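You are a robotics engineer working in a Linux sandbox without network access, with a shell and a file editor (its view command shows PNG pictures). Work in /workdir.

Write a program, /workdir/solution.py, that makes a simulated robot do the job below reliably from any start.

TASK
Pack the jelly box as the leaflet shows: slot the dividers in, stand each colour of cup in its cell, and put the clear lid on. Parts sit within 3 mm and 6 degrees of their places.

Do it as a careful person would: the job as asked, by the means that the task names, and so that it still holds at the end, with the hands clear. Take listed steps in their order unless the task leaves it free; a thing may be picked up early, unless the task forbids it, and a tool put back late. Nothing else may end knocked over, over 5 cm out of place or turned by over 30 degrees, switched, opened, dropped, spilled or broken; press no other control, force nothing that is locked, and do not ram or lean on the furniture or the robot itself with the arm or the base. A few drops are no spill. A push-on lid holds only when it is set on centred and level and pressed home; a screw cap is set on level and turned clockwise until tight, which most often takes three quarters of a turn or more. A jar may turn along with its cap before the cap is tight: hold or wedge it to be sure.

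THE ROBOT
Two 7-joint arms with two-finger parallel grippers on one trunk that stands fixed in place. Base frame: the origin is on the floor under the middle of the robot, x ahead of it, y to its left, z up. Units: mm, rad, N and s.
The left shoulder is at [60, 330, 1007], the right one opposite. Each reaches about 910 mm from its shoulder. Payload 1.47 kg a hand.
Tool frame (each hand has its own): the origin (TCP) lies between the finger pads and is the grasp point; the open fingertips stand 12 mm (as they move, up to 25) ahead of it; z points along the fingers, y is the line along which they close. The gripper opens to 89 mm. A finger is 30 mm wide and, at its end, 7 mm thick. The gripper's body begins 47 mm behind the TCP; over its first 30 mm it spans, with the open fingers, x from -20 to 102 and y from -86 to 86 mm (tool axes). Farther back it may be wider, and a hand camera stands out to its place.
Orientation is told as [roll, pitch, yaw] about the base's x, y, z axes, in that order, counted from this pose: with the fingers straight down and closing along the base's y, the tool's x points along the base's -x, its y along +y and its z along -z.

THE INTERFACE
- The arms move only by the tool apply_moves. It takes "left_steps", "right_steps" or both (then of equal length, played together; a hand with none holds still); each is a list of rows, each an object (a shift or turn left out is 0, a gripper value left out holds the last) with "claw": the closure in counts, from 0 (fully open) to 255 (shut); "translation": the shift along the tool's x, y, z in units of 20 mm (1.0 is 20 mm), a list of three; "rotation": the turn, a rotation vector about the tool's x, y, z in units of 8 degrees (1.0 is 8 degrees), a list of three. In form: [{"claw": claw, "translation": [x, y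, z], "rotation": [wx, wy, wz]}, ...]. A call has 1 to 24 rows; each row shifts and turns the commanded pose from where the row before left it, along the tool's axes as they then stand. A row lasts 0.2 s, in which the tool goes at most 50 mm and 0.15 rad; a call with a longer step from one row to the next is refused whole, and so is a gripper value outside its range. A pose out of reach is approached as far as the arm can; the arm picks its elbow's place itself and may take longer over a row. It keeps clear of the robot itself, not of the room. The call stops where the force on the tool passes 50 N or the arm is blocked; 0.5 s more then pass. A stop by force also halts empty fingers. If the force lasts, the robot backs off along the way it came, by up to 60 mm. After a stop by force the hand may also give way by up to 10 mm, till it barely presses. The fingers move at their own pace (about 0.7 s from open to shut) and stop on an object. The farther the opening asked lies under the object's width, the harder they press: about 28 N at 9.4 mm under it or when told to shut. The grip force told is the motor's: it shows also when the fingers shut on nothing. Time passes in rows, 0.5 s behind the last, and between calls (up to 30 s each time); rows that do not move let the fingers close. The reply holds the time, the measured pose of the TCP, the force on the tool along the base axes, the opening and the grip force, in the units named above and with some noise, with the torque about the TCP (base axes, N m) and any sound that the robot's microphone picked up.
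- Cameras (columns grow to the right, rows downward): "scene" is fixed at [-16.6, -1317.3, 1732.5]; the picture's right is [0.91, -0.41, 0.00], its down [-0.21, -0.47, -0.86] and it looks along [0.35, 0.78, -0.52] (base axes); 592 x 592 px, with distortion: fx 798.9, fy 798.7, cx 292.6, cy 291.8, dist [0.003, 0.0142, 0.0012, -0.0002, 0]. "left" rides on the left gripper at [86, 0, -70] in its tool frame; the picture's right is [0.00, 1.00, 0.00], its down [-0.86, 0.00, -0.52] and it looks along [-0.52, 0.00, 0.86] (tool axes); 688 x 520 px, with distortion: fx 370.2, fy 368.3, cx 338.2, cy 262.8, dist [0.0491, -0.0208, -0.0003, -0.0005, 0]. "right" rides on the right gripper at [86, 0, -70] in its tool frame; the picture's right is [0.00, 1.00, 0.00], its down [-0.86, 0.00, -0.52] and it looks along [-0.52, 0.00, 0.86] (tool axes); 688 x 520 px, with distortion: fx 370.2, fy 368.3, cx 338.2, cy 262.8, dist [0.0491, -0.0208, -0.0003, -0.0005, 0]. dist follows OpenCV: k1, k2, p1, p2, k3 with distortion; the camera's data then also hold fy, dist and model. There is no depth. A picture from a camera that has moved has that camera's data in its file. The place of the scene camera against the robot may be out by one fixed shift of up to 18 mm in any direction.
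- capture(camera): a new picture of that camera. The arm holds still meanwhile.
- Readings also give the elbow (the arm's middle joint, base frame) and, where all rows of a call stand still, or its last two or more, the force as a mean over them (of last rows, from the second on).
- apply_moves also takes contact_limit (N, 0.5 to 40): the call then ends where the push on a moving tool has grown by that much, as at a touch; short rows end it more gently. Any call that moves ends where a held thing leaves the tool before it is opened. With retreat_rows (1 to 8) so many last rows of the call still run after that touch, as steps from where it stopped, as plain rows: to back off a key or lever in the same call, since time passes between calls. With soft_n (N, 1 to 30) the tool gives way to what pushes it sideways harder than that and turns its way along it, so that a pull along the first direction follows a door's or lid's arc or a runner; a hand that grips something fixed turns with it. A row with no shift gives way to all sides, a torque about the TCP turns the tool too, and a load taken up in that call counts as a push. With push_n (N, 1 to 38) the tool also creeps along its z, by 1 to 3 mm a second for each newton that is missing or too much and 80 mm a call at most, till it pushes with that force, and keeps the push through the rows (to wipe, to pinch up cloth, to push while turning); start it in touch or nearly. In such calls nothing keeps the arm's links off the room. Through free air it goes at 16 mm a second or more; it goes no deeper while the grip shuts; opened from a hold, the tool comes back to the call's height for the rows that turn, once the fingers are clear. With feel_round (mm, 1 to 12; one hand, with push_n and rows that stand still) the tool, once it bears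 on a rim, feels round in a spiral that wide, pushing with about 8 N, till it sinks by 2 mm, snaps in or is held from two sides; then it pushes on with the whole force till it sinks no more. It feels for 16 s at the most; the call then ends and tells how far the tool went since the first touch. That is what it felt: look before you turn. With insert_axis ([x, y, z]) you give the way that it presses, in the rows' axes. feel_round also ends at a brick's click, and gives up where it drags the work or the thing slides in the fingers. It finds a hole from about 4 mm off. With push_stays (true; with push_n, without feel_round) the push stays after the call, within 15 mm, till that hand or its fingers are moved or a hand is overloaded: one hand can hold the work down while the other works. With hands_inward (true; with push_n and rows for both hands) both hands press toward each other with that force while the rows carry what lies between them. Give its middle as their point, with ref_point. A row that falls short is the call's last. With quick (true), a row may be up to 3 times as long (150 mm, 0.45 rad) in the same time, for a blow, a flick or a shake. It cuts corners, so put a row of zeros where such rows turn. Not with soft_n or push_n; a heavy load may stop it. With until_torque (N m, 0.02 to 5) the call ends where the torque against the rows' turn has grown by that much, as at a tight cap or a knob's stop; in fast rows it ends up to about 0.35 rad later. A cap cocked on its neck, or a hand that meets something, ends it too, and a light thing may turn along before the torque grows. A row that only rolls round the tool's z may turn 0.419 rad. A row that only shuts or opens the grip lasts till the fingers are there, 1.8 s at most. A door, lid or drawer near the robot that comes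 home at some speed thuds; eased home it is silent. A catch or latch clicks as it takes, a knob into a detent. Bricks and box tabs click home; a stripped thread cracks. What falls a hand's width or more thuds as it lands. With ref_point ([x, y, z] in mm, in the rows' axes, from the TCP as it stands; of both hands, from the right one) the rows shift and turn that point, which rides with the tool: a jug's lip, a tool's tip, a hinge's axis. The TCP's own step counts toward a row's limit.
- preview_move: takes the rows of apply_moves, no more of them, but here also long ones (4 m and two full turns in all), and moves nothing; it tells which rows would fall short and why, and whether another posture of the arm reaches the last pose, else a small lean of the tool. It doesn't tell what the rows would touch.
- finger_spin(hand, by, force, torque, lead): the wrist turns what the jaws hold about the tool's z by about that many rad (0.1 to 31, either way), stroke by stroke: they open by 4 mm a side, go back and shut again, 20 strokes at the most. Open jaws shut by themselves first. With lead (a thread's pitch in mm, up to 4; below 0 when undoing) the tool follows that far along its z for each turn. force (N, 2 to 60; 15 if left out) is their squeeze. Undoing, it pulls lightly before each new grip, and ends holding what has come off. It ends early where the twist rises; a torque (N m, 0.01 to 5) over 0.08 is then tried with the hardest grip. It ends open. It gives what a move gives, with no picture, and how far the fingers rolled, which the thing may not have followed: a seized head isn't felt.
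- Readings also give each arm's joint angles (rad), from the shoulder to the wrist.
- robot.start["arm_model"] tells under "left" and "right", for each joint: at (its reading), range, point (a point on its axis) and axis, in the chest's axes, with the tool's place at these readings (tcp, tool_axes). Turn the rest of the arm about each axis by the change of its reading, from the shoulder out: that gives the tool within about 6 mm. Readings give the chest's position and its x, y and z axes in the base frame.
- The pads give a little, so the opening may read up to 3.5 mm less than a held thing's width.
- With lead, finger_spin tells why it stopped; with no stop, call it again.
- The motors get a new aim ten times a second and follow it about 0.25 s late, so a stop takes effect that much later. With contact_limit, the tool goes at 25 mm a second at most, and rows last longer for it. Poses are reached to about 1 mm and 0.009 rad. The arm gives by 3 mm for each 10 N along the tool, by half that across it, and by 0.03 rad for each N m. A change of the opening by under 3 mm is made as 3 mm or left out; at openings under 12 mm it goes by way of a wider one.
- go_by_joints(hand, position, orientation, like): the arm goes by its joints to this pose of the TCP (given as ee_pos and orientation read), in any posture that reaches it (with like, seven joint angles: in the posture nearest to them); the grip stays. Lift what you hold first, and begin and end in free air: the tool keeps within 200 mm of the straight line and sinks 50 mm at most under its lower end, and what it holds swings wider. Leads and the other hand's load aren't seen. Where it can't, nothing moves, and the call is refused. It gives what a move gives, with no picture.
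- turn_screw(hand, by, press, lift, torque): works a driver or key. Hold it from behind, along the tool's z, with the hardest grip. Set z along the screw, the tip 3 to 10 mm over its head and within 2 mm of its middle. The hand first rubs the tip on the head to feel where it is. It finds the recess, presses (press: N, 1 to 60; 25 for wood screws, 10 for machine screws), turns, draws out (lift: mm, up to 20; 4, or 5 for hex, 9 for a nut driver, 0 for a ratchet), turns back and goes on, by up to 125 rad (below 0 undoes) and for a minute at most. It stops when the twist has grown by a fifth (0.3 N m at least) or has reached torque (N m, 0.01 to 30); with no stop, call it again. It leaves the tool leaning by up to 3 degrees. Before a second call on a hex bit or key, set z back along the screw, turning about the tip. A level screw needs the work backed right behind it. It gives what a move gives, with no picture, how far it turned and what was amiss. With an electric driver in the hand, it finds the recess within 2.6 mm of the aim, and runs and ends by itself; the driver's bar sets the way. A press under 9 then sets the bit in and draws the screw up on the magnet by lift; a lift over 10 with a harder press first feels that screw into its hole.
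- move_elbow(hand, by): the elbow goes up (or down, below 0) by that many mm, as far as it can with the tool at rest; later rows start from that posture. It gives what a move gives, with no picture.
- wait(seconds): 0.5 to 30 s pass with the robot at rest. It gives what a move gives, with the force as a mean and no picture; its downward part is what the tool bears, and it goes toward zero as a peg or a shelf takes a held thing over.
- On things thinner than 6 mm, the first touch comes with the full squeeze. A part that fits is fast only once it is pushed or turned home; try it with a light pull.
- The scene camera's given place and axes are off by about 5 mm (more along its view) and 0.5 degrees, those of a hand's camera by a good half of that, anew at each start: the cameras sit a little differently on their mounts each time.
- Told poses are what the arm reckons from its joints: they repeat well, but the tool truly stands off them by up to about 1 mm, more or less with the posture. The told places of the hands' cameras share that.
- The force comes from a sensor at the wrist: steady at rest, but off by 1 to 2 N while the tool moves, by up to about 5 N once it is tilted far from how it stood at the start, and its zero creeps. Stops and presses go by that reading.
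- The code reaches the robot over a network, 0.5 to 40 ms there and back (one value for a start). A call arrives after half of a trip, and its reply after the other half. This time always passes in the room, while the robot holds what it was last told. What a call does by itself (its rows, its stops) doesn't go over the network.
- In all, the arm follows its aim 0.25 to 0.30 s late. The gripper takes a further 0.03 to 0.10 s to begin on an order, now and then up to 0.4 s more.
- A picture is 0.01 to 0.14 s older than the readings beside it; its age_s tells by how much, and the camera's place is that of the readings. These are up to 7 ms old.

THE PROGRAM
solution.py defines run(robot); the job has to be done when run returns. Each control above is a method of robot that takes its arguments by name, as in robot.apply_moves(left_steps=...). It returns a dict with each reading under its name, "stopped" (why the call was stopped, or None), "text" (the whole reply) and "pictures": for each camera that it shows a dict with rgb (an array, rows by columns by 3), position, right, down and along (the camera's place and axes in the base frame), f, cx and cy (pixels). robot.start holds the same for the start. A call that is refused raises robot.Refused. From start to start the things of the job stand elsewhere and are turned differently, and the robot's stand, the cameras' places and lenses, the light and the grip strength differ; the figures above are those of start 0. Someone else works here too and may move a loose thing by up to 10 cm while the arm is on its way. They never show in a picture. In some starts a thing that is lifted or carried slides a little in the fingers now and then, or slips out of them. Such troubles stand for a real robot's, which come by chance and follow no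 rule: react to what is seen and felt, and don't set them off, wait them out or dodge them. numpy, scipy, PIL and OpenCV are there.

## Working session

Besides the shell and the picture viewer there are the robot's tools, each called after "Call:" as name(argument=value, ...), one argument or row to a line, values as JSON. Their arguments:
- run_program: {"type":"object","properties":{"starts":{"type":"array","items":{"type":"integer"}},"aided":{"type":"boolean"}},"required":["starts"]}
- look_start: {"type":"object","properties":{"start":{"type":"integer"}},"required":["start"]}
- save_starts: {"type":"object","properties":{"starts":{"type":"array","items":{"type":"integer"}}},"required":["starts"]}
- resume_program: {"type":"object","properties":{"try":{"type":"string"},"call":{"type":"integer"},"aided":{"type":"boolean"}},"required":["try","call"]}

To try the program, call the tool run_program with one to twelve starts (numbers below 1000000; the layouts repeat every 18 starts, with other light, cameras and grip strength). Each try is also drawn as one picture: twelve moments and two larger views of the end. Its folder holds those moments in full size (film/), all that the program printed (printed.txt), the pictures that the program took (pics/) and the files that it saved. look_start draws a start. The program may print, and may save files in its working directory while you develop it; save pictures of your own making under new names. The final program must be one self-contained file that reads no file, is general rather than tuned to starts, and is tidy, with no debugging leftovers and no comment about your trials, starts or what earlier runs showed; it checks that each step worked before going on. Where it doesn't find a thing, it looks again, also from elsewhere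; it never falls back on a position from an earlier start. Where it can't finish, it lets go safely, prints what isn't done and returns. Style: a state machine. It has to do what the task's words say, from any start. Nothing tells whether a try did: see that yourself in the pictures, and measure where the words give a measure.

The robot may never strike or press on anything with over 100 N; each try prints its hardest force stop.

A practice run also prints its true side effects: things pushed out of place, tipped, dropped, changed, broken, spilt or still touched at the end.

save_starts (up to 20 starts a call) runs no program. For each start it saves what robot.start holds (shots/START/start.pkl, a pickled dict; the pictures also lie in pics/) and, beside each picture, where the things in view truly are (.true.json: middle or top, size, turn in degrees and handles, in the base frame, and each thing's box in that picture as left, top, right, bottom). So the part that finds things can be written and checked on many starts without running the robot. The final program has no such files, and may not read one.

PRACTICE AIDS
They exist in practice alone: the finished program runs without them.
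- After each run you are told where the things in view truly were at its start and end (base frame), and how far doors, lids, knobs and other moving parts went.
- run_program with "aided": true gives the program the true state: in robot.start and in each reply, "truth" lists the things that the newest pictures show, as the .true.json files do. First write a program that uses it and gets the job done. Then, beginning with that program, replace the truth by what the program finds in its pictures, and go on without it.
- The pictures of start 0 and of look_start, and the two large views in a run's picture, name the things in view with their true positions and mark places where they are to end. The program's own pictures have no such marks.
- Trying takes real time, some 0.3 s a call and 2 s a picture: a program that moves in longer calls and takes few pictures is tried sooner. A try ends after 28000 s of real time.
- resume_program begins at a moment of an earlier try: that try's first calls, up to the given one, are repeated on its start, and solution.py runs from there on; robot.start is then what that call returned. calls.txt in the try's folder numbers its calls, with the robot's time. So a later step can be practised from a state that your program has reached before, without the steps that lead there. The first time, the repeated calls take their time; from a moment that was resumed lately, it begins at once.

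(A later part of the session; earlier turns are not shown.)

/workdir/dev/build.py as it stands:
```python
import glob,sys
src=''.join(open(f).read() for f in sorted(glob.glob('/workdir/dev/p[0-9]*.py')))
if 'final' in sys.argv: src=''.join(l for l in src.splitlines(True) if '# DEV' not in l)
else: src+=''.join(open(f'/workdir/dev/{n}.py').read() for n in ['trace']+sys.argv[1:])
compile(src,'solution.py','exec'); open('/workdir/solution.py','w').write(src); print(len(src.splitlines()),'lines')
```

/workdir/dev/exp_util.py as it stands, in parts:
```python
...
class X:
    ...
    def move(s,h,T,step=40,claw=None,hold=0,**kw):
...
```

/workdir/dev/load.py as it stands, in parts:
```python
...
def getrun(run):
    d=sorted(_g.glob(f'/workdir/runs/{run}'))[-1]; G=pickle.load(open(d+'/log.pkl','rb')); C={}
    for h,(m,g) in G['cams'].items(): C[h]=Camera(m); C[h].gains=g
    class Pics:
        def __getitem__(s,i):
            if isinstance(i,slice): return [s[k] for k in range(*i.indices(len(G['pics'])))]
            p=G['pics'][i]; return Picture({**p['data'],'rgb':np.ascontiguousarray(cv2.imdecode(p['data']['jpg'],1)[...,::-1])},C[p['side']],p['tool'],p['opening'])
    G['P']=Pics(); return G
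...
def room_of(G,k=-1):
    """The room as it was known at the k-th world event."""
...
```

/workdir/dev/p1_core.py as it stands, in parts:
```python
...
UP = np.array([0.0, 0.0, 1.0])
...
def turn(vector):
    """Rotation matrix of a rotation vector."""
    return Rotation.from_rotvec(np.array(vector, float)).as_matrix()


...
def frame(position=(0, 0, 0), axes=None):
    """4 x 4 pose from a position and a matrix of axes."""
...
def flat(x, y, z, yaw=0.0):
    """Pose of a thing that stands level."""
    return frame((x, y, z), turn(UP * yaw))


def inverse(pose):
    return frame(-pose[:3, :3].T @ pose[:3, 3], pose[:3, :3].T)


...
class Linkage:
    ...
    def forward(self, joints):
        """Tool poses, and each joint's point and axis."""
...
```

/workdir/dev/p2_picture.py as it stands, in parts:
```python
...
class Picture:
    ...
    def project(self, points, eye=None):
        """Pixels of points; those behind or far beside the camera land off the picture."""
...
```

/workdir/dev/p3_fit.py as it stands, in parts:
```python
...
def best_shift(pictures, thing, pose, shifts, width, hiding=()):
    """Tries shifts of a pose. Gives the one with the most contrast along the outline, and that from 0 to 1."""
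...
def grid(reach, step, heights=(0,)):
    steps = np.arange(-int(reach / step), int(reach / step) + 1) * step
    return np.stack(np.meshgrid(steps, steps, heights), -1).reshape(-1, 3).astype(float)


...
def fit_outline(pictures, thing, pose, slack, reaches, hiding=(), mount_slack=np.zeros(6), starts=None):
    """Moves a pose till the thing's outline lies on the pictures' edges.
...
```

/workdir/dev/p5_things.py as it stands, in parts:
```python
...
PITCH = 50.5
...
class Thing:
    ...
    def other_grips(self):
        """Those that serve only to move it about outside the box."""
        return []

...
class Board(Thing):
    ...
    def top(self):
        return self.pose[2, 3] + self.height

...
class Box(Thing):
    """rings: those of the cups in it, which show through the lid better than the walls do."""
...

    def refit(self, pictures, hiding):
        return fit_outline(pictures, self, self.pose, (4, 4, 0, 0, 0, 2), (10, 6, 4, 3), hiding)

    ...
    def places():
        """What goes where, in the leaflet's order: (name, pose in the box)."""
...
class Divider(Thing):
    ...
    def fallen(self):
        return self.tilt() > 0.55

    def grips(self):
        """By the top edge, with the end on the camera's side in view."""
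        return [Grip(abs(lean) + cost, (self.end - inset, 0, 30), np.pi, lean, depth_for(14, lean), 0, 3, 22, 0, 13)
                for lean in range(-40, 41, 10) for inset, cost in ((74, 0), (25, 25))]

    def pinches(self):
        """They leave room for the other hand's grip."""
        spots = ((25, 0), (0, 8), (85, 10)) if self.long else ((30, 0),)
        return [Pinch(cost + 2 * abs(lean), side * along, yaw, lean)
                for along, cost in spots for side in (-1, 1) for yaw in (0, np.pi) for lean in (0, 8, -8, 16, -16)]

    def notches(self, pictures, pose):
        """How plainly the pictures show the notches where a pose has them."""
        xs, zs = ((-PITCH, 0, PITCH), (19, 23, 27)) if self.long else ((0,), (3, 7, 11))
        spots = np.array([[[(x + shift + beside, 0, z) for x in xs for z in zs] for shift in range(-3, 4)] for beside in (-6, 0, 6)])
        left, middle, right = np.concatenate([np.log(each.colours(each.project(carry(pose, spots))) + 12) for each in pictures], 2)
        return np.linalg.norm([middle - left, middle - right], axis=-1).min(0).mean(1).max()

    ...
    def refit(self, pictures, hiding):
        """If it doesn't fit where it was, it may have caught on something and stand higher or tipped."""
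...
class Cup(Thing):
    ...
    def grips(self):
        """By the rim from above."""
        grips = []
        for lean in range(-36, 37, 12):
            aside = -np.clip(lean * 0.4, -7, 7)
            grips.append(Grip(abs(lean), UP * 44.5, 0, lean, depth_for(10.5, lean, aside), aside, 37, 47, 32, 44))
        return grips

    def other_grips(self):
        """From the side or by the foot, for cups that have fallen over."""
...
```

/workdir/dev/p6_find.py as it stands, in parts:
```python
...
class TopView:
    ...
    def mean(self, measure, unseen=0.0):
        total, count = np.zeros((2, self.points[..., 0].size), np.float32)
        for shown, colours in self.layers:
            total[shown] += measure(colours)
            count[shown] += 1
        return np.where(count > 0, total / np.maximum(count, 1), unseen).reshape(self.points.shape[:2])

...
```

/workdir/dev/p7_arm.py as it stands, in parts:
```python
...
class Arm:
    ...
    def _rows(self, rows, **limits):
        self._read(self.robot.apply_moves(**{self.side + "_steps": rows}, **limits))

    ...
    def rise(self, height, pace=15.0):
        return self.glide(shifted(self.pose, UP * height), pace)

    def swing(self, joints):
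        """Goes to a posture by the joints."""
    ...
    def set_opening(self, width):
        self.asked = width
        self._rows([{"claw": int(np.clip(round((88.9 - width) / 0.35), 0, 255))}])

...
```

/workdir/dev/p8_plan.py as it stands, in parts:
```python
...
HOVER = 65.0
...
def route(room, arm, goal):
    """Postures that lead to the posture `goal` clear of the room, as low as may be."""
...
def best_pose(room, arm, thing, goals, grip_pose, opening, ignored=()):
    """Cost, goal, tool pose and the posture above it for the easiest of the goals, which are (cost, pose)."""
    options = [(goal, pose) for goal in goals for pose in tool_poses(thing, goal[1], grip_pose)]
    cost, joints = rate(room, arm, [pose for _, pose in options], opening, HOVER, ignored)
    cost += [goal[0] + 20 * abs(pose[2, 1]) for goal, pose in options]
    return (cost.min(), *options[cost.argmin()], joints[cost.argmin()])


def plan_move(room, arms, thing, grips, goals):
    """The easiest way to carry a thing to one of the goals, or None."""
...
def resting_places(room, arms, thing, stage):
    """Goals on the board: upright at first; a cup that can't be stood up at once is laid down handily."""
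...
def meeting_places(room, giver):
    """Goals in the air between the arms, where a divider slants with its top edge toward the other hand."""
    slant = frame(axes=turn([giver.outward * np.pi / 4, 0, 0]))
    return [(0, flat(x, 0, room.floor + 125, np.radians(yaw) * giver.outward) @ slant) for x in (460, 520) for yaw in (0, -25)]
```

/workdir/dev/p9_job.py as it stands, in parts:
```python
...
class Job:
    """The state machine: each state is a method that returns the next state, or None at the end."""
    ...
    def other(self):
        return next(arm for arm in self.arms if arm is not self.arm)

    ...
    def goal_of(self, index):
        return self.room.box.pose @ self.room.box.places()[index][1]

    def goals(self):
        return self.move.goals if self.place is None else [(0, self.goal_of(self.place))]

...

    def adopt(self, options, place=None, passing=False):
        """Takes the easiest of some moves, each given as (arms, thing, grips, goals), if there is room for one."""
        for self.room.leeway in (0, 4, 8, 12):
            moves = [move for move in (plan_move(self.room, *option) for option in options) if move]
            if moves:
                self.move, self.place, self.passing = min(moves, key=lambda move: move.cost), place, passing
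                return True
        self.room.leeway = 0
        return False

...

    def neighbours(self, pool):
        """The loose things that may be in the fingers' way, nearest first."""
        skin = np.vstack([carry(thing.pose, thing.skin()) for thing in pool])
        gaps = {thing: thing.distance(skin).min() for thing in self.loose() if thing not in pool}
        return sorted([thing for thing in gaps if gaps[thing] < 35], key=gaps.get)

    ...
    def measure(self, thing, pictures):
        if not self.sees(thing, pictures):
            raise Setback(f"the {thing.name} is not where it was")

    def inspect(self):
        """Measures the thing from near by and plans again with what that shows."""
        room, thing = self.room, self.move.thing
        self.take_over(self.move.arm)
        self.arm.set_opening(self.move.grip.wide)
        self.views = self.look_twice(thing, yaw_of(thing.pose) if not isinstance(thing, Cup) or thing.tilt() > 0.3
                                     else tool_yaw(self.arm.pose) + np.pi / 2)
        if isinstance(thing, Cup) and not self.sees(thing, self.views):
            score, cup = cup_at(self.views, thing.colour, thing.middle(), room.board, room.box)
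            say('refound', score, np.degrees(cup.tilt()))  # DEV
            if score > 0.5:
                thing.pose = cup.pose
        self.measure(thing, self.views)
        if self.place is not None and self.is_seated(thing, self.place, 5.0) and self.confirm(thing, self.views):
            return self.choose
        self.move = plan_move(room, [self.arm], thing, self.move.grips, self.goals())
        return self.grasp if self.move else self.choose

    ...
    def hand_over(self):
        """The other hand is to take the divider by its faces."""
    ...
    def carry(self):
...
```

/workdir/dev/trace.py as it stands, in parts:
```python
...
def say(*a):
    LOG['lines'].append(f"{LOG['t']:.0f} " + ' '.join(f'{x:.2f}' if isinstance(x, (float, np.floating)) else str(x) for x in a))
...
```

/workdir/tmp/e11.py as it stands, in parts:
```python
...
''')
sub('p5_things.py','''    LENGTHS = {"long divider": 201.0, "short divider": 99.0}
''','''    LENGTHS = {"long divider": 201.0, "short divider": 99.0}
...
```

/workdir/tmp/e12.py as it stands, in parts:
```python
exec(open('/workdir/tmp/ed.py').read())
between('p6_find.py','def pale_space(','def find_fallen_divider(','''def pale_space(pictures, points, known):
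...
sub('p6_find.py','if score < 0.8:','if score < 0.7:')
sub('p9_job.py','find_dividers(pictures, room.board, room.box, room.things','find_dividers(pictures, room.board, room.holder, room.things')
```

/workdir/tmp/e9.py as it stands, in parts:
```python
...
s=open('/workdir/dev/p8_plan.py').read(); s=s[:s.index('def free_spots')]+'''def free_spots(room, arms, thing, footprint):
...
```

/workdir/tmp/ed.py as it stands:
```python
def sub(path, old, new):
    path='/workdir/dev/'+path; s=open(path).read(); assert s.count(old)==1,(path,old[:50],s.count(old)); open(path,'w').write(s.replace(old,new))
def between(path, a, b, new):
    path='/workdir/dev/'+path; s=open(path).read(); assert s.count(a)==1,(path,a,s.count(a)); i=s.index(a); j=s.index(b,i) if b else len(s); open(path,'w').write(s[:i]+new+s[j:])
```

```bash
cd /workdir && python3 - <<'EOF'
exec(open('/workdir/tmp/ed.py').read())
between('p9_job.py','    def adopt(self','    def neighbours','''    def adopt(self, plans, passing=False):
        """Takes the first plan for which there is room. A plan is a place (or None) and options for plan_move."""
        for self.room.leeway in (0, 4, 8, 12):
            for place, options in plans:
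                moves = [move for move in (plan_move(self.room, *option) for option in options) if move]
                if moves:
                    self.move, self.place, self.passing = min(moves, key=lambda move: move.cost), place, passing
                    return True
        self.room.leeway = 0
        return False

    def plan_packing(self, arms, pool, wanted):
        """Straight into the box."""
        return self.adopt([(index, [(arms, thing, thing.grips(), [(0, self.goal_of(index))])
                                    for thing in pool if thing.name == Box.places()[index][0]]) for index in wanted])

    def plan_resting(self, arms, pool):
        """To a place on the board where it is handier or out of the way."""
        return self.adopt([(None, [(arms, thing, thing.grips() + thing.other_grips(),
                                    resting_places(self.room, self.arms, thing, stage))])
                           for stage in range(2) for thing in pool])

    def plan_passing(self, pool):
        """A divider that lies flat is taken by its edges and handed to the other hand."""
        return self.adopt([(None, [([arm], thing, thing.pinches(), meeting_places(self.room, arm)) for arm in self.arms])
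                           for thing in pool if isinstance(thing, Divider)], passing=True)

''')
between('p5_things.py','    def notches(self','    def refit(self, pictures, hiding):\n        """If it','''    def find_top(self, pictures):
        """The notches tell which edge of a fallen divider is its top."""
        xs, zs = ((-PITCH, 0, PITCH), (19, 23, 27)) if self.long else ((0,), (3, 7, 11))
        spots = [[[(x + shift + beside, 0, z) for x in xs for z in zs] for shift in range(-3, 4)] for beside in (-6, 0, 6)]

        def notched(pose):
            colours = [picture.colours(picture.project(carry(pose, spots))) for picture in pictures]
            left, middle, right = np.log(np.concatenate(colours, 2) + 12)
            return np.linalg.norm([middle - left, middle - right], axis=-1).min(0).mean(1).max()

        say('notches', notched(self.pose), notched(self.pose @ self.OVERTURN))  # DEV
        self.pose = max(self.pose, self.pose @ self.OVERTURN, key=notched)

    def refit_fallen(self, pictures, hiding):
        """What is nearly flat lies flat."""
        pose, _ = best_shift(pictures, self, self.pose, grid(6, 2.0, (-4, 0, 4)), 3.0, hiding)
        fit = fit_outline(pictures, self, pose, (3, 3, 3, 8, 2, 2), (8, 6, 4, 3), hiding)
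        normal = fit.pose[:3, 1] * np.sign(fit.pose[2, 1])
        say('off flat', np.degrees(np.arccos(normal[2])))  # DEV
        if normal[2] > np.cos(0.06):
            fit.pose = frame(carry(fit.pose, UP * 15), turn(np.cross(normal, UP)) @ fit.pose[:3, :3]) @ frame(-UP * 15)
        return fit

''')
sub('p9_job.py','''        self.measure(thing, self.views)
        if self.place''','''        self.measure(thing, self.views)
        if isinstance(thing, Divider) and thing.fallen():
            thing.find_top(self.views)
        if self.place''')
EOF
cat > dev/drop.py <<'EOF'


_lift, _choose, _rng = Job.lift, Job.choose, None
def _drop(self):
    global _rng
    arm, thing = self.arm, self.move.thing
    if _rng is None:
        _rng = np.random.default_rng(int(abs(self.robot.start['left_ee_pos'][0] * 10 + self.room.box.pose[0, 3] * 100))); self.dropped = set()
    if not isinstance(thing, Divider) or self.place is None or self.place in self.dropped or self.other().load is not None or len(self.dropped) > len(self.seated):
        return _lift(self)
    self.dropped.add(self.place); f = _rng.choice([-1, 0, 0, 0.1, 0.2, 0.35, 0.6]); arm.rise(20, 4); arm.rise(HOVER - 20 if f >= 0 else 15)
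    _, _, self.target, above = best_pose(self.room, arm, thing, self.goals(), inverse(arm.load_pose), self.move.grip.loose, (thing,))
    stops = np.array([arm.joints] + route(self.room, arm, above))
    at = lambda f: np.array([np.interp(f * (len(stops) - 1), np.arange(len(stops)), stops[:, k]) for k in range(7)])
    if f > 0: arm.swing(at(f))
    goal = arm.linkage.forward(at(max(f, 0) + 0.25))[0][0]; way = (goal[:3, 3] - arm.pose[:3, 3]) @ arm.pose[:3, :3]
    arm.load = None; say('DROP', thing.name, f, arm.pose[:3, 3])
    arm._rows([{"translation": (way / 60).clip(-1.4, 1.4).tolist(), "claw": 232} for k in range(3)])
    arm.load = thing; self.complaints = []; arm.set_opening(0)
_drop.__name__ = 'lift'; Job.lift = _drop
def choose(self):
    return self.finish if len(self.seated) >= 4 else _choose(self)
Job.choose = choose
EOF
python3 dev/build.py drop
cat > tmp/k2.py <<'EOF'
exec(open('/workdir/dev/load.py').read())
import time
G=getrun('013_start7'); room,arms,P=room_of(G,0)
J=Job.__new__(Job); J.arms,J.room,J.seated,J.carries,J.contents_checked=arms,room,{},0,False; J.arm=arms[0]
d=[t for t in room.things if t.name=='long divider'][0]; p0=d.pose
for dx,flip in ((0,1),(0,-1),(8,1),(-80,1),(-80,-1)):
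    d.pose=frame(p0[:3,3]*[1,1,0]+[dx,0,room.floor+9+(17 if dx>-50 else 0)+1.5],p0[:3,:3]@turn([flip*np.pi/2,0,0]))@frame(-UP*15)
    t=time.time(); s=J.choose(); m=J.move; print(dx,flip,s.__name__,m.thing.name,m.arm.side,round(m.cost),m.grip.cost,J.passing,J.place,room.leeway,round(time.time()-t,1),m.goals[0][1][:3,3])
    if J.passing:
        g=m.arm; c,goal,pose,q=best_pose(room,g,d,m.goals,m.grip.pose,39,(d,)); old=g.pose,g.joints; g.pose,g.load,g.load_pose,g.opening=pose,d,inverse(m.grip.pose),30; J.arm=g
        k=J.other(); k.set_opening=lambda w:None; t=time.time(); J.hand_over(); m=J.move
        print('   taker',m.arm.side,round(m.cost),m.grip.cost,J.place,round(time.time()-t,1),'giver camx',pose[0,0].round(1)); k.opening=22
        print('   route',len(route(room,k,best_pose(room,k,d,[(0,d.pose)],m.grip.pose,22)[3])))
        g.load=None; g.pose,g.joints=old
EOF
python3 tmp/k2.py
```

```text
2149 lines
0 1 inspect long divider right 38 0 True None 0 3.1 [460.    0.  884.7]
   taker left 26 0 0 0.1 giver camx -0.9
   route 2
0 -1 inspect long divider right 35 0 True None 0 2.9 [460.    0.  884.7]
   taker left 38 0 0 0.2 giver camx 0.9
   route 3
8 1 inspect short divider right 35 0 False None 0 3.0 [ 464.9 -350.8  768.7]
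-80 1 inspect long divider right 30 0 True None 0 2.6 [460.    0.  884.7]
   taker left 38 0 0 0.2 giver camx -0.9
   route 3
-80 -1 inspect long divider right 27 0 True None 0 2.5 [460.    0.  884.7]
   taker left 26 0 0 0.1 giver camx 0.9
   route 2
```

```bash
cd /workdir && ls && ls dev && wc -l dev/p*.py solution.py && cat dev/build.py && cat dev/drop.py
```

```text
dev
pics
runs
shots
solution.py
start0
tmp
base.py
brief.py
build.py
drop.py
exp_util.py
load.py
mont.py
p1_core.py
p2_picture.py
p3_fit.py
p4_stereo.py
p5_things.py
p6_find.py
p7_arm.py
p8_plan.py
p9_job.py
show.py
trace.py
   154 dev/p1_core.py
   115 dev/p2_picture.py
   175 dev/p3_fit.py
    60 dev/p4_stereo.py
   451 dev/p5_things.py
   285 dev/p6_find.py
   197 dev/p7_arm.py
   151 dev/p8_plan.py
   498 dev/p9_job.py
  2149 solution.py
  4235 total
import glob,sys
src=''.join(open(f).read() for f in sorted(glob.glob('/workdir/dev/p[0-9]*.py')))
if 'final' in sys.argv: src=''.join(l for l in src.splitlines(True) if '# DEV' not in l)
else: src+=''.join(open(f'/workdir/dev/{n}.py').read() for n in ['trace']+sys.argv[1:])
compile(src,'solution.py','exec'); open('/workdir/solution.py','w').write(src); print(len(src.splitlines()),'lines')


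_lift, _choose, _rng = Job.lift, Job.choose, None
def _drop(self):
    global _rng
    arm, thing = self.arm, self.move.thing
    if _rng is None:
        _rng = np.random.default_rng(int(abs(self.robot.start['left_ee_pos'][0] * 10 + self.room.box.pose[0, 3] * 100))); self.dropped = set()
    if not isinstance(thing, Divider) or self.place is None or self.place in self.dropped or self.other().load is not None or len(self.dropped) > len(self.seated):
        return _lift(self)
    self.dropped.add(self.place); f = _rng.choice([-1, 0, 0, 0.1, 0.2, 0.35, 0.6]); arm.rise(20, 4); arm.rise(HOVER - 20 if f >= 0 else 15)
    _, _, self.target, above = best_pose(self.room, arm, thing, self.goals(), inverse(arm.load_pose), self.move.grip.loose, (thing,))
    stops = np.array([arm.joints] + route(self.room, arm, above))
    at = lambda f: np.array([np.interp(f * (len(stops) - 1), np.arange(len(stops)), stops[:, k]) for k in range(7)])
    if f > 0: arm.swing(at(f))
    goal = arm.linkage.forward(at(max(f, 0) + 0.25))[0][0]; way = (goal[:3, 3] - arm.pose[:3, 3]) @ arm.pose[:3, :3]
    arm.load = None; say('DROP', thing.name, f, arm.pose[:3, 3])
    arm._rows([{"translation": (way / 60).clip(-1.4, 1.4).tolist(), "claw": 232} for k in range(3)])
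    arm.load = thing; self.complaints = []; arm.set_opening(0)
_drop.__name__ = 'lift'; Job.lift = _drop
def choose(self):
    return self.finish if len(self.seated) >= 4 else _choose(self)
Job.choose = choose
```

```bash
cd /workdir && cat dev/p9_job.py
```

```text
# ---------------------------------------------------------------- the job

STEPS = ((0,), (1, 2, 3), (4, 5, 6, 7), (8, 9, 10, 11), (12,))
MOUTH = 37.0
# yaw from the direction of the reach, and where the box's middle is to lie in the tool's frame
CALIBRATION_VIEWS = ((40, (30, 0, 250)), (40, (0, 70, 170)), (40, (0, -70, 170)), (130, (0, 0, 165)),
                     (220, (0, 0, 165)), (310, (0, 0, 165)), (310, (0, 0, 130)))


def tool_yaw(pose):
    return np.arctan2(-pose[0, 1], pose[1, 1])


class Job:
    """The state machine: each state is a method that returns the next state, or None at the end."""

    def __init__(self, robot):
        self.robot = robot
        self.arms = [Arm(robot, "right"), Arm(robot, "left")]
        self.room = Room(self.arms, min(arm.pose[2, 3] for arm in self.arms) - 40)
        self.pairs, self.surveys, self.calibrated = [], 0, False
        self.seated, self.contents_checked = {}, False
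        self.move, self.place, self.passing, self.origin, self.views, self.target = None, None, False, None, [], None
        self.nudge, self.hand_side, self.tries, self.carries, self.complaints = np.zeros(3), 1, 0, 0, []

    def run(self):
        state = self.survey
        while state is not None:
            try:
                trace('state', self, state)  # DEV
                state = state()
            except (Setback, self.robot.Refused) as setback:
                print("setback:", setback)
                say('SETBACK', setback)  # DEV
                self.complaints.append(str(setback))
                hopeless = len(self.complaints) > 12 or self.complaints[-4:] == [str(setback)] * 4
                state = self.give_up if hopeless else self.recover

    # ---- helpers

    def park(self, arm):
        if not arm.parked:
            travel(self.room, arm, arm.linkage.solve(arm.parking)[0][0])
            arm.parked = True

    def other(self):
        return next(arm for arm in self.arms if arm is not self.arm)

    def take_over(self, arm):
        """Makes room for an arm by parking the other."""
        self.arm = arm
        self.park(self.other())

    def look_at(self, target, **wishes):
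        joints = viewpoint(self.room, self.arm, target, **wishes)
        if joints is None:
            raise Setback(f"the {self.arm.side} hand finds no place to look from")
        travel(self.room, self.arm, joints)
        return self.arm.look()

    def look_twice(self, thing, yaw, height=120):
        """Pictures of a thing from two sides, the first one across the yaw."""
        wishes = dict(spot=(24, 0, height), period=np.pi, ignored=(thing,))
        first = self.look_at(thing.middle(), yaw=yaw + np.pi / 2, **wishes)
        return [first, self.look_at(thing.middle(), yaw=tool_yaw(first.tool) + np.pi / 2, **wishes)]

    def put_box(self, pose):
        """Notes the box's pose; what is seated in it goes along."""
        box = self.room.box
        if pose[:3, 0] @ box.pose[:3, 0] < 0:
            pose = pose @ flat(0, 0, 0, np.pi)
        for thing in self.seated.values():
            thing.pose = pose @ inverse(box.pose) @ thing.pose
        box.pose = pose

    def loose(self):
        return [thing for thing in self.room.things if thing not in self.seated.values()]

    def goal_of(self, index):
        return self.room.box.pose @ self.room.box.places()[index][1]

    def goals(self):
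        return self.move.goals if self.place is None else [(0, self.goal_of(self.place))]

    def is_seated(self, thing, index, within):
        off = inverse(self.goal_of(index)) @ thing.pose
        shift = carry(off, UP * thing.height / 2) - UP * thing.height / 2
        turned = 0 if isinstance(thing, Cup) else abs(wrap(yaw_of(off), np.pi))
        say('seat', thing.name, shift.round(1), np.degrees([turned, thing.tilt()]).round(1))  # DEV
        return np.hypot(*shift[:2]) < within and shift[2] < 3 and max(turned, thing.tilt()) < np.radians(4)

    # ---- states: getting to know the table

    def survey(self):
        """Each hand takes pairs of pictures over its half of the table; a repeat looks from other places."""
        self.pairs, (dx, dy, dz) = [], ((0, 0, 0), (50, 70, 0), (-20, -70, 40))[self.surveys % 3]
        self.surveys += 1
        for arm in sorted(self.arms, key=lambda arm: arm is not self.arm):
            self.take_over(arm)
            arm.set_opening(0)
            inner, outer = (-20, -270) if arm.outward < 0 else (180, 450)
            for x, y, lean in ((370, inner, 0), (560, inner, 0), (510, inner, -25),
                               (510, outer, -25), (560, outer, 0), (370, outer, 0)):
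                yaws = np.radians([0, 20, -20, 40, -40])
                poses = [frame((x + dx, y + dy - 25, 1120 + dz), pointing(yaw, np.radians(lean))) for yaw in yaws]
                cost, joints = rate(self.room, arm, poses, arm.opening)
                if np.isfinite(cost).any():
                    travel(self.room, arm, joints[np.argmin(cost + 30 * np.abs(yaws))])
                    first = arm.look()
                    arm.glide(arm.pose @ frame((0, 50, 0)), 30)
                    self.pairs.append((first, arm.look()))
        return self.recognise if self.calibrated else self.find_table

    def survey_points(self):
        return agreed_points([DepthMap(*pair) for pair in self.pairs])

    def find_table(self):
        points = self.survey_points()
        level = table_level(points) + Board.height / 2
        fit = find_box(sum(self.pairs, ()), level)
        say('table', level, fit.pose[:3, 3], fit.share)  # DEV
        if fit.share < 0.15:
            raise Setback("the box is not to be seen")
        self.room.box = Box(fit.pose)
        self.room.floor = level - Board.height
        self.room.map_clutter(points)
        return self.calibrate_cameras

    def calibrate_cameras(self):
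        """Each hand looks at the box from all sides; the nearer one also feels how high its floor lies."""
        box = self.room.box
        nearer, farther = sorted(self.arms, key=lambda arm: np.linalg.norm(arm.linkage.shoulder - box.pose[:3, 3]))
        for arm in (nearer, farther):
            self.take_over(arm)
            reach = box.pose[:3, 3] - arm.linkage.shoulder
            pictures = [self.look_at(box.pose[:3, 3], spot=spot, yaw=np.arctan2(reach[1], reach[0]) + np.radians(yaw))
                        for yaw, spot in CALIBRATION_VIEWS]
            if arm is nearer:
                box.pose = calibrate(pictures, box, 10)
                box.pose[2, 3] = self.feel_floor() - FLOOR
            box.pose = calibrate(pictures, box, 0)
        self.room.floor, self.calibrated = box.pose[2, 3] - Board.height, True
        return self.recognise

    def feel_floor(self):
        """The height at which the shut fingers touch the box's floor."""
        arm, start = self.arm, carry(self.room.box.pose, UP * (FLOOR + 14))
        leans, yaws = np.radians(np.meshgrid([0, 12, -12, 24, -24], np.arange(0, 360, 15))).reshape(2, -1)
        poses = [frame(start, pointing(yaw, lean)) @ frame(-UP * tip_reach(0)) for yaw, lean in zip(yaws, leans)]
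        cost, joints = rate(self.room, arm, poses, 0, HOVER)
        best = np.argmin(cost + 100 * np.abs(leans))
        if np.isinf(cost[best]):
            raise Setback("the box is out of reach")
        travel(self.room, arm, joints[best])
        touched = arm.glide(poses[best], 4, contact_limit=3) and not arm.glide(shifted(poses[best], -UP * 22), 1, contact_limit=2)
        height = carry(arm.pose, hand_skin(0)[0])[:, 2].min() + 0.3 * max(arm.wrench[2], 0)
        say('touch', touched, height, arm.wrench[:3])  # DEV
        arm.rise(HOVER + 14)
        if not touched:
            raise Setback("the box's floor is not where it seemed to be")
        return height

    def recognise(self):
        room, pictures, seated = self.room, sum(self.pairs, ()), list(self.seated.values())
        level = room.box.pose[2, 3]
        fits = [fit_outline(pictures, room.box, pose, (4, 4, 0, 0, 0, 2), (10, 6, 4, 3))
                for pose in (room.box.pose, find_box(pictures, level).pose)]
        fit = max(fits, key=lambda fit: fit.share)
        say('box', [round(f.share, 2) for f in fits])  # DEV
        if fit.share < 0.25:
            raise Setback("the box is not to be seen")
        self.put_box(fit.pose)
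        room.board = find_board(pictures, level)
        room.holder = find_holder(pictures, room.board, room.box)
        room.things = seated + find_lid(pictures, level)
        find_dividers(pictures, room, [(name, self.goal_of(index)) for index, (name, _) in enumerate(Box.places())
                                       if index not in self.seated])
        room.things += find_cups(pictures, room.board, room.box, seated)
        room.map_clutter(self.survey_points())
        trace('world', self)  # DEV
        return self.choose

    # ---- states: one carry

    def open_places(self):
        """Those of the leaflet's first step that isn't done."""
        steps = [[index for index in step if index not in self.seated] for step in STEPS]
        return next(filter(None, steps), [])

    def choose(self):
        """Picks the next carry. Strays in or on the box come first."""
        room, places, wanted = self.room, Box.places(), self.open_places()
        if not wanted:
            return self.finish
        strays = [thing for thing in self.loose() if room.box.holds(carry(thing.pose, thing.skin())).any()]
        if wanted[0] in STEPS[-1] and not self.contents_checked:
            if not strays:
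                return self.check_contents
            wanted = []
        self.carries += 1
        if self.carries > 40:
            return self.give_up
        pool = strays or [thing for thing in self.loose() if any(places[index][0] == thing.name for index in wanted)]
        if not pool:
            raise Setback("not found: " + ", ".join(places[index][0] for index in wanted))
        if strays:
            wanted.sort(key=lambda index: np.linalg.norm(self.goal_of(index)[:3, 3] - strays[0].pose[:3, 3]))
        elif wanted[0] in STEPS[1]:
            wanted.sort(key=lambda index: -self.goal_of(index)[0, 3])
        if (self.plan_packing(self.arms, pool, wanted) or self.plan_resting(self.arms, pool) or self.plan_passing(pool)
                or self.plan_resting(self.arms, self.neighbours(pool))):
            return self.inspect
        raise Setback("no way to get hold of: " + ", ".join(thing.name for thing in pool))

    def adopt(self, plans, passing=False):
        """Takes the first plan for which there is room. A plan is a place (or None) and options for plan_move."""
        for self.room.leeway in (0, 4, 8, 12):
            for place, options in plans:
                moves = [move for move in (plan_move(self.room, *option) for option in options) if move]
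                if moves:
                    self.move, self.place, self.passing = min(moves, key=lambda move: move.cost), place, passing
                    return True
        self.room.leeway = 0
        return False

    def plan_packing(self, arms, pool, wanted):
        """Straight into the box."""
        return self.adopt([(index, [(arms, thing, thing.grips(), [(0, self.goal_of(index))])
                                    for thing in pool if thing.name == Box.places()[index][0]]) for index in wanted])

    def plan_resting(self, arms, pool):
        """To a place on the board where it is handier or out of the way."""
        return self.adopt([(None, [(arms, thing, thing.grips() + thing.other_grips(),
                                    resting_places(self.room, self.arms, thing, stage))])
                           for stage in range(2) for thing in pool])

    def plan_passing(self, pool):
        """A divider that lies flat is taken by its edges and handed to the other hand."""
        return self.adopt([(None, [([arm], thing, thing.pinches(), meeting_places(self.room, arm)) for arm in self.arms])
                           for thing in pool if isinstance(thing, Divider)], passing=True)

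    def neighbours(self, pool):
        """The loose things that may be in the fingers' way, nearest first."""
        skin = np.vstack([carry(thing.pose, thing.skin()) for thing in pool])
        gaps = {thing: thing.distance(skin).min() for thing in self.loose() if thing not in pool}
        return sorted([thing for thing in gaps if gaps[thing] < 35], key=gaps.get)

    def sees(self, thing, pictures):
        """Corrects a thing's pose from close pictures, if all of them show it there."""
        fit = thing.refit(pictures, self.room.covers(thing))
        trace('fit', self, thing, fit)  # DEV
        if fit.share < 0.35 or np.any(fit.hits < 0.27 * fit.seen):
            return False
        thing.pose = fit.pose
        return True

    def measure(self, thing, pictures):
        if not self.sees(thing, pictures):
            raise Setback(f"the {thing.name} is not where it was")

    def inspect(self):
        """Measures the thing from near by and plans again with what that shows."""
        room, thing = self.room, self.move.thing
        self.take_over(self.move.arm)
        self.arm.set_opening(self.move.grip.wide)
        self.views = self.look_twice(thing, yaw_of(thing.pose) if not isinstance(thing, Cup) or thing.tilt() > 0.3
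                                     else tool_yaw(self.arm.pose) + np.pi / 2)
        if isinstance(thing, Cup) and not self.sees(thing, self.views):
            score, cup = cup_at(self.views, thing.colour, thing.middle(), room.board, room.box)
            say('refound', score, np.degrees(cup.tilt()))  # DEV
            if score > 0.5:
                thing.pose = cup.pose
        self.measure(thing, self.views)
        if isinstance(thing, Divider) and thing.fallen():
            thing.find_top(self.views)
        if self.place is not None and self.is_seated(thing, self.place, 5.0) and self.confirm(thing, self.views):
            return self.choose
        self.move = plan_move(room, [self.arm], thing, self.move.grips, self.goals())
        return self.grasp if self.move else self.choose

    def grasp(self):
        """Comes down on the thing, with a last look on the way unless the other hand holds it, and shuts the fingers."""
        arm, thing, grip = self.arm, self.move.thing, self.move.grip
        _, _, pose, above = best_pose(self.room, arm, thing, [(0, thing.pose)], grip.pose, grip.wide)
        travel(self.room, arm, above)
        if self.other().load is None:
            self.measure(thing, self.views + [arm.look()])
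        pose = min(tool_poses(thing, thing.pose, grip.pose), key=lambda option: gap_between(option, pose)[1])
        free = arm.weigh()
        clear = all(arm.lower(raised(pose, height), 4, free) is None for height in (36, 20, 0))
        if isinstance(grip, Pinch) and (not clear or arm.lower(raised(pose, -6), 2.5, free) is not None):
            say('touched', (inverse(arm.pose) @ pose)[:3, 3], arm.wrench - free)  # DEV
            pose = raised(pose, np.clip(arm.pose[2, 3] + grip.clearance - pose[2, 3], -4, 4))
        miss, arm.grip = (inverse(arm.pose) @ pose)[:3, 3], grip
        if np.hypot(*miss[:2]) < 2.5 and miss[2] < 2.5:
            arm.set_opening(grip.tight)
            if arm.squeeze < 7 and grip.tight:
                arm.set_opening(grip.tight - 3)
        say('grip', thing.name, arm.side, 'cost', round(grip.cost), round(self.move.cost), miss, arm.opening, arm.squeeze, arm.stopped or '')  # DEV
        if not arm.holds():
            arm.set_opening(grip.wide)
            arm.glide(raised(arm.pose, HOVER), 15)
            raise Setback(f"the fingers missed the {thing.name}")
        arm.load, arm.load_pose = thing, frame(miss * [1, 0, 1]) @ inverse(grip.pose)
        self.origin, self.nudge, self.tries = pose @ inverse(grip.pose), np.zeros(3), 0
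        return self.lift

    def lift(self):
        """Lifts the load clear, or has the other hand let go of it."""
        giver = self.other()
        if giver.load is None:
            self.arm.rise(20, 4)
            self.arm.rise(HOVER - 20)
        else:
            giver.load, self.origin = None, None
            giver.set_opening(giver.grip.loose)
            giver.glide(raised(giver.pose, HOVER), 8)
            self.park(giver)
        return self.carry

    def hand_over(self):
        """The other hand is to take the divider by its faces."""
        thing, taker = self.arm.carried(), self.other()
        if not (self.plan_packing([taker], [thing], self.open_places()) or self.plan_resting([taker], [thing])):
            raise Setback(f"the {taker.side} hand can't take the {thing.name} over")
        self.arm = taker
        taker.set_opening(self.move.grip.wide)
        return self.grasp

    def check_box(self, picture):
        """Corrects the box's pose from a picture. Tells whether it was still there."""
        fit = self.room.box.refit([picture], self.room.covers(self.room.box))
        trace('fit', self, self.room.box, fit)  # DEV
        if fit.share > 0.35:
            self.put_box(fit.pose)
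        return fit.share > 0.35

    def measure_box(self, pictures):
        if not any([self.check_box(picture) for picture in pictures]):
            raise Setback("the box is not where it was")

    def hold_over(self, height):
        """Holds the load over its place, looks at both and aims anew. Tells whether the box is still there."""
        arm, thing = self.arm, self.move.thing
        across, self.hand_side = self.target[:3, 1], -self.hand_side
        arm.glide(shifted(self.target, UP * height + thing.aside * (self.hand_side * across + np.cross(across, UP) / 2)), 8)
        picture = arm.look()
        fit = arm.carried().refit_held(picture)
        trace('held', self, thing, fit)  # DEV
        if fit.share > 0.3:
            arm.load_pose = inverse(arm.pose) @ fit.pose
        if not self.check_box(picture):
            return False
        options = tool_poses(thing, self.goal_of(self.place), inverse(arm.load_pose))
        self.target = shifted(min(options, key=lambda pose: np.dot(gap_between(pose, self.target), (1, 100))), self.nudge)
        if self.room.hand_room(arm, self.target[None], self.move.grip.loose, (thing,))[0] < -1:
            raise Setback(f"the {thing.name} can't be set down as it is held")
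        return True

    def carry(self):
        arm, thing = self.arm, self.move.thing
        cost, _, self.target, above = best_pose(
            self.room, arm, thing, self.goals(), inverse(arm.load_pose), self.move.grip.loose, (thing,))
        if np.isinf(cost):
            raise Setback(f"the {thing.name} can't be set down as it is held")
        travel(self.room, arm, above)
        if self.passing:
            arm.glide(self.target, 15)
            return self.hand_over
        if self.place is None:
            return self.set_down
        return self.align if self.hold_over(HOVER) else self.search_box

    def align(self):
        """Looks from just over the goal till the aim stays the same."""
        for _ in range(4):
            aim = self.target
            if not self.hold_over(MOUTH):
                return self.search_box
            if np.hypot(*(self.target - aim)[:2, 3]) < 1.2 and gap_between(self.target, aim)[1] < 0.02:
                break
        return self.set_down

    def search_box(self):
        box = self.room.box
        self.arm.rise(HOVER - MOUTH)
        pictures = [self.look_at(box.middle(), spot=(30, side * 60, 270)) for side in (-1, 1)]
        fit = find_box(pictures, box.pose[2, 3], box.pose[:2, 3] + [[-260], [260]], self.arm.carried().covers())
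        self.tries += 3
        if fit.share < 0.35 or self.tries > 9:
            raise Setback("the box is not where it was")
        self.put_box(fit.pose)
        return self.carry

    def set_down(self):
        """Lowers the load till it bears. If it catches on the way, the torque tells where, and so which way to shift it."""
        arm, thing, borne = self.arm, self.move.thing, None
        free = arm.weigh()
        for height, force in thing.legs:
            if borne is None:
                borne = arm.lower(shifted(self.target, UP * height), force, free)
                if height > 0: say('leg', height, (arm.pose[:2, 3] - self.target[:2, 3]))  # DEV
        short = arm.pose[2, 3] - self.target[2, 3]
        say('down', round(short, 1), (arm.pose[:2, 3] - self.target[:2, 3]), borne)  # DEV
        if short < (25 if self.place is None else thing.shortfall):
            return self.let_go
        if self.place is None:
            arm.rise(HOVER - short, 5)
            raise Setback(f"something is in the way of the {thing.name}")
        foot = arm.carried().pose[:3, 3] - arm.pose[:3, 3]
        spot = np.cross(UP, borne[3:] - np.cross(foot, borne[:3]))
        self.nudge, self.tries = self.nudge + thing.dodge * spot / np.linalg.norm(spot), self.tries + 1
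        say('caught at', spot / borne[2], 'nudge', self.nudge)  # DEV
        arm.rise(MOUTH - short, 5)
        if self.tries > 9:
            raise Setback(f"the {thing.name} doesn't go in")
        return self.align

    def let_go(self):
        arm = self.arm
        arm.load.pose, arm.load = shifted(self.target, -self.nudge) @ arm.load_pose, None
        arm.set_opening(self.move.grip.loose)
        arm.rise(20, 5)
        arm.rise(HOVER - 20)
        return self.choose if self.place is None else self.verify

    def confirm(self, thing, pictures):
        """Measures the box and the thing in the same pictures, and notes the thing as seated if it is."""
        self.measure_box(pictures)
        self.measure(thing, pictures)
        if self.is_seated(thing, self.place, 2.0):
            self.seated[self.place] = thing
        return self.place in self.seated

    def verify(self):
        """Looks whether the thing sits in its place. If not, it stays loose and is taken again."""
        self.confirm(self.move.thing, self.look_twice(self.move.thing, yaw_of(self.goal_of(self.place))))
        return self.choose

    def check_contents(self):
        """Before the lid goes on, all the cups must still sit right."""
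        box = self.room.box
        pictures = self.look_twice(box, yaw_of(box.pose), 180)
        self.measure_box(pictures)
        for index in STEPS[2] + STEPS[3]:
            cup = self.seated.pop(index)
            self.measure(cup, pictures)
            if self.is_seated(cup, index, 2.4):
                self.seated[index] = cup
        self.contents_checked = len(self.seated) == STEPS[-1][0]
        box.rings = [Ring(carry(inverse(box.pose) @ cup.pose, UP * cup.height))
                     for cup in self.seated.values() if isinstance(cup, Cup) and self.contents_checked]
        return self.choose

    # ---- states: trouble and the end

    def recover(self):
        """Puts a load back where it came from, or else on the board; with empty hands, looks at the whole table afresh."""
        self.contents_checked = False
        if self.arm.load is None and self.other().load is not None:
            self.take_over(self.other())
        arm = self.arm
        if arm.load is not None and not arm.holds():
            self.room.things.remove(arm.load)
            arm.load = None
            arm.rise(max(self.room.floor + 120 - arm.pose[2, 3], 0))
        if arm.load is None:
            return self.survey
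        goals = [(-20, self.origin)] * (self.origin is not None) + resting_places(self.room, self.arms, arm.load, 0)
        self.move, self.place, self.passing = Move(0, arm, arm.load, arm.grip, [], goals), None, False
        self.nudge, self.tries = np.zeros(3), 0
        return self.carry

    def give_up(self):
        try:
            for arm in self.arms:
                if arm.load is not None:
                    arm.load = None
                    arm.glide(shifted(arm.pose, -UP * 300), 3, contact_limit=3)
                    arm.set_opening(arm.grip.loose)
                    arm.rise(HOVER)
            for arm in self.arms:
                self.park(arm)
        except (Setback, self.robot.Refused) as setback:
            print("setback:", setback)
        print("Not done:", ", ".join(name for index, (name, _) in enumerate(Box.places()) if index not in self.seated))

    def finish(self):
        for arm in self.arms:
            self.park(arm)
        print("The box is packed and the lid is on.")


def run(robot):
    Job(robot).run()
```

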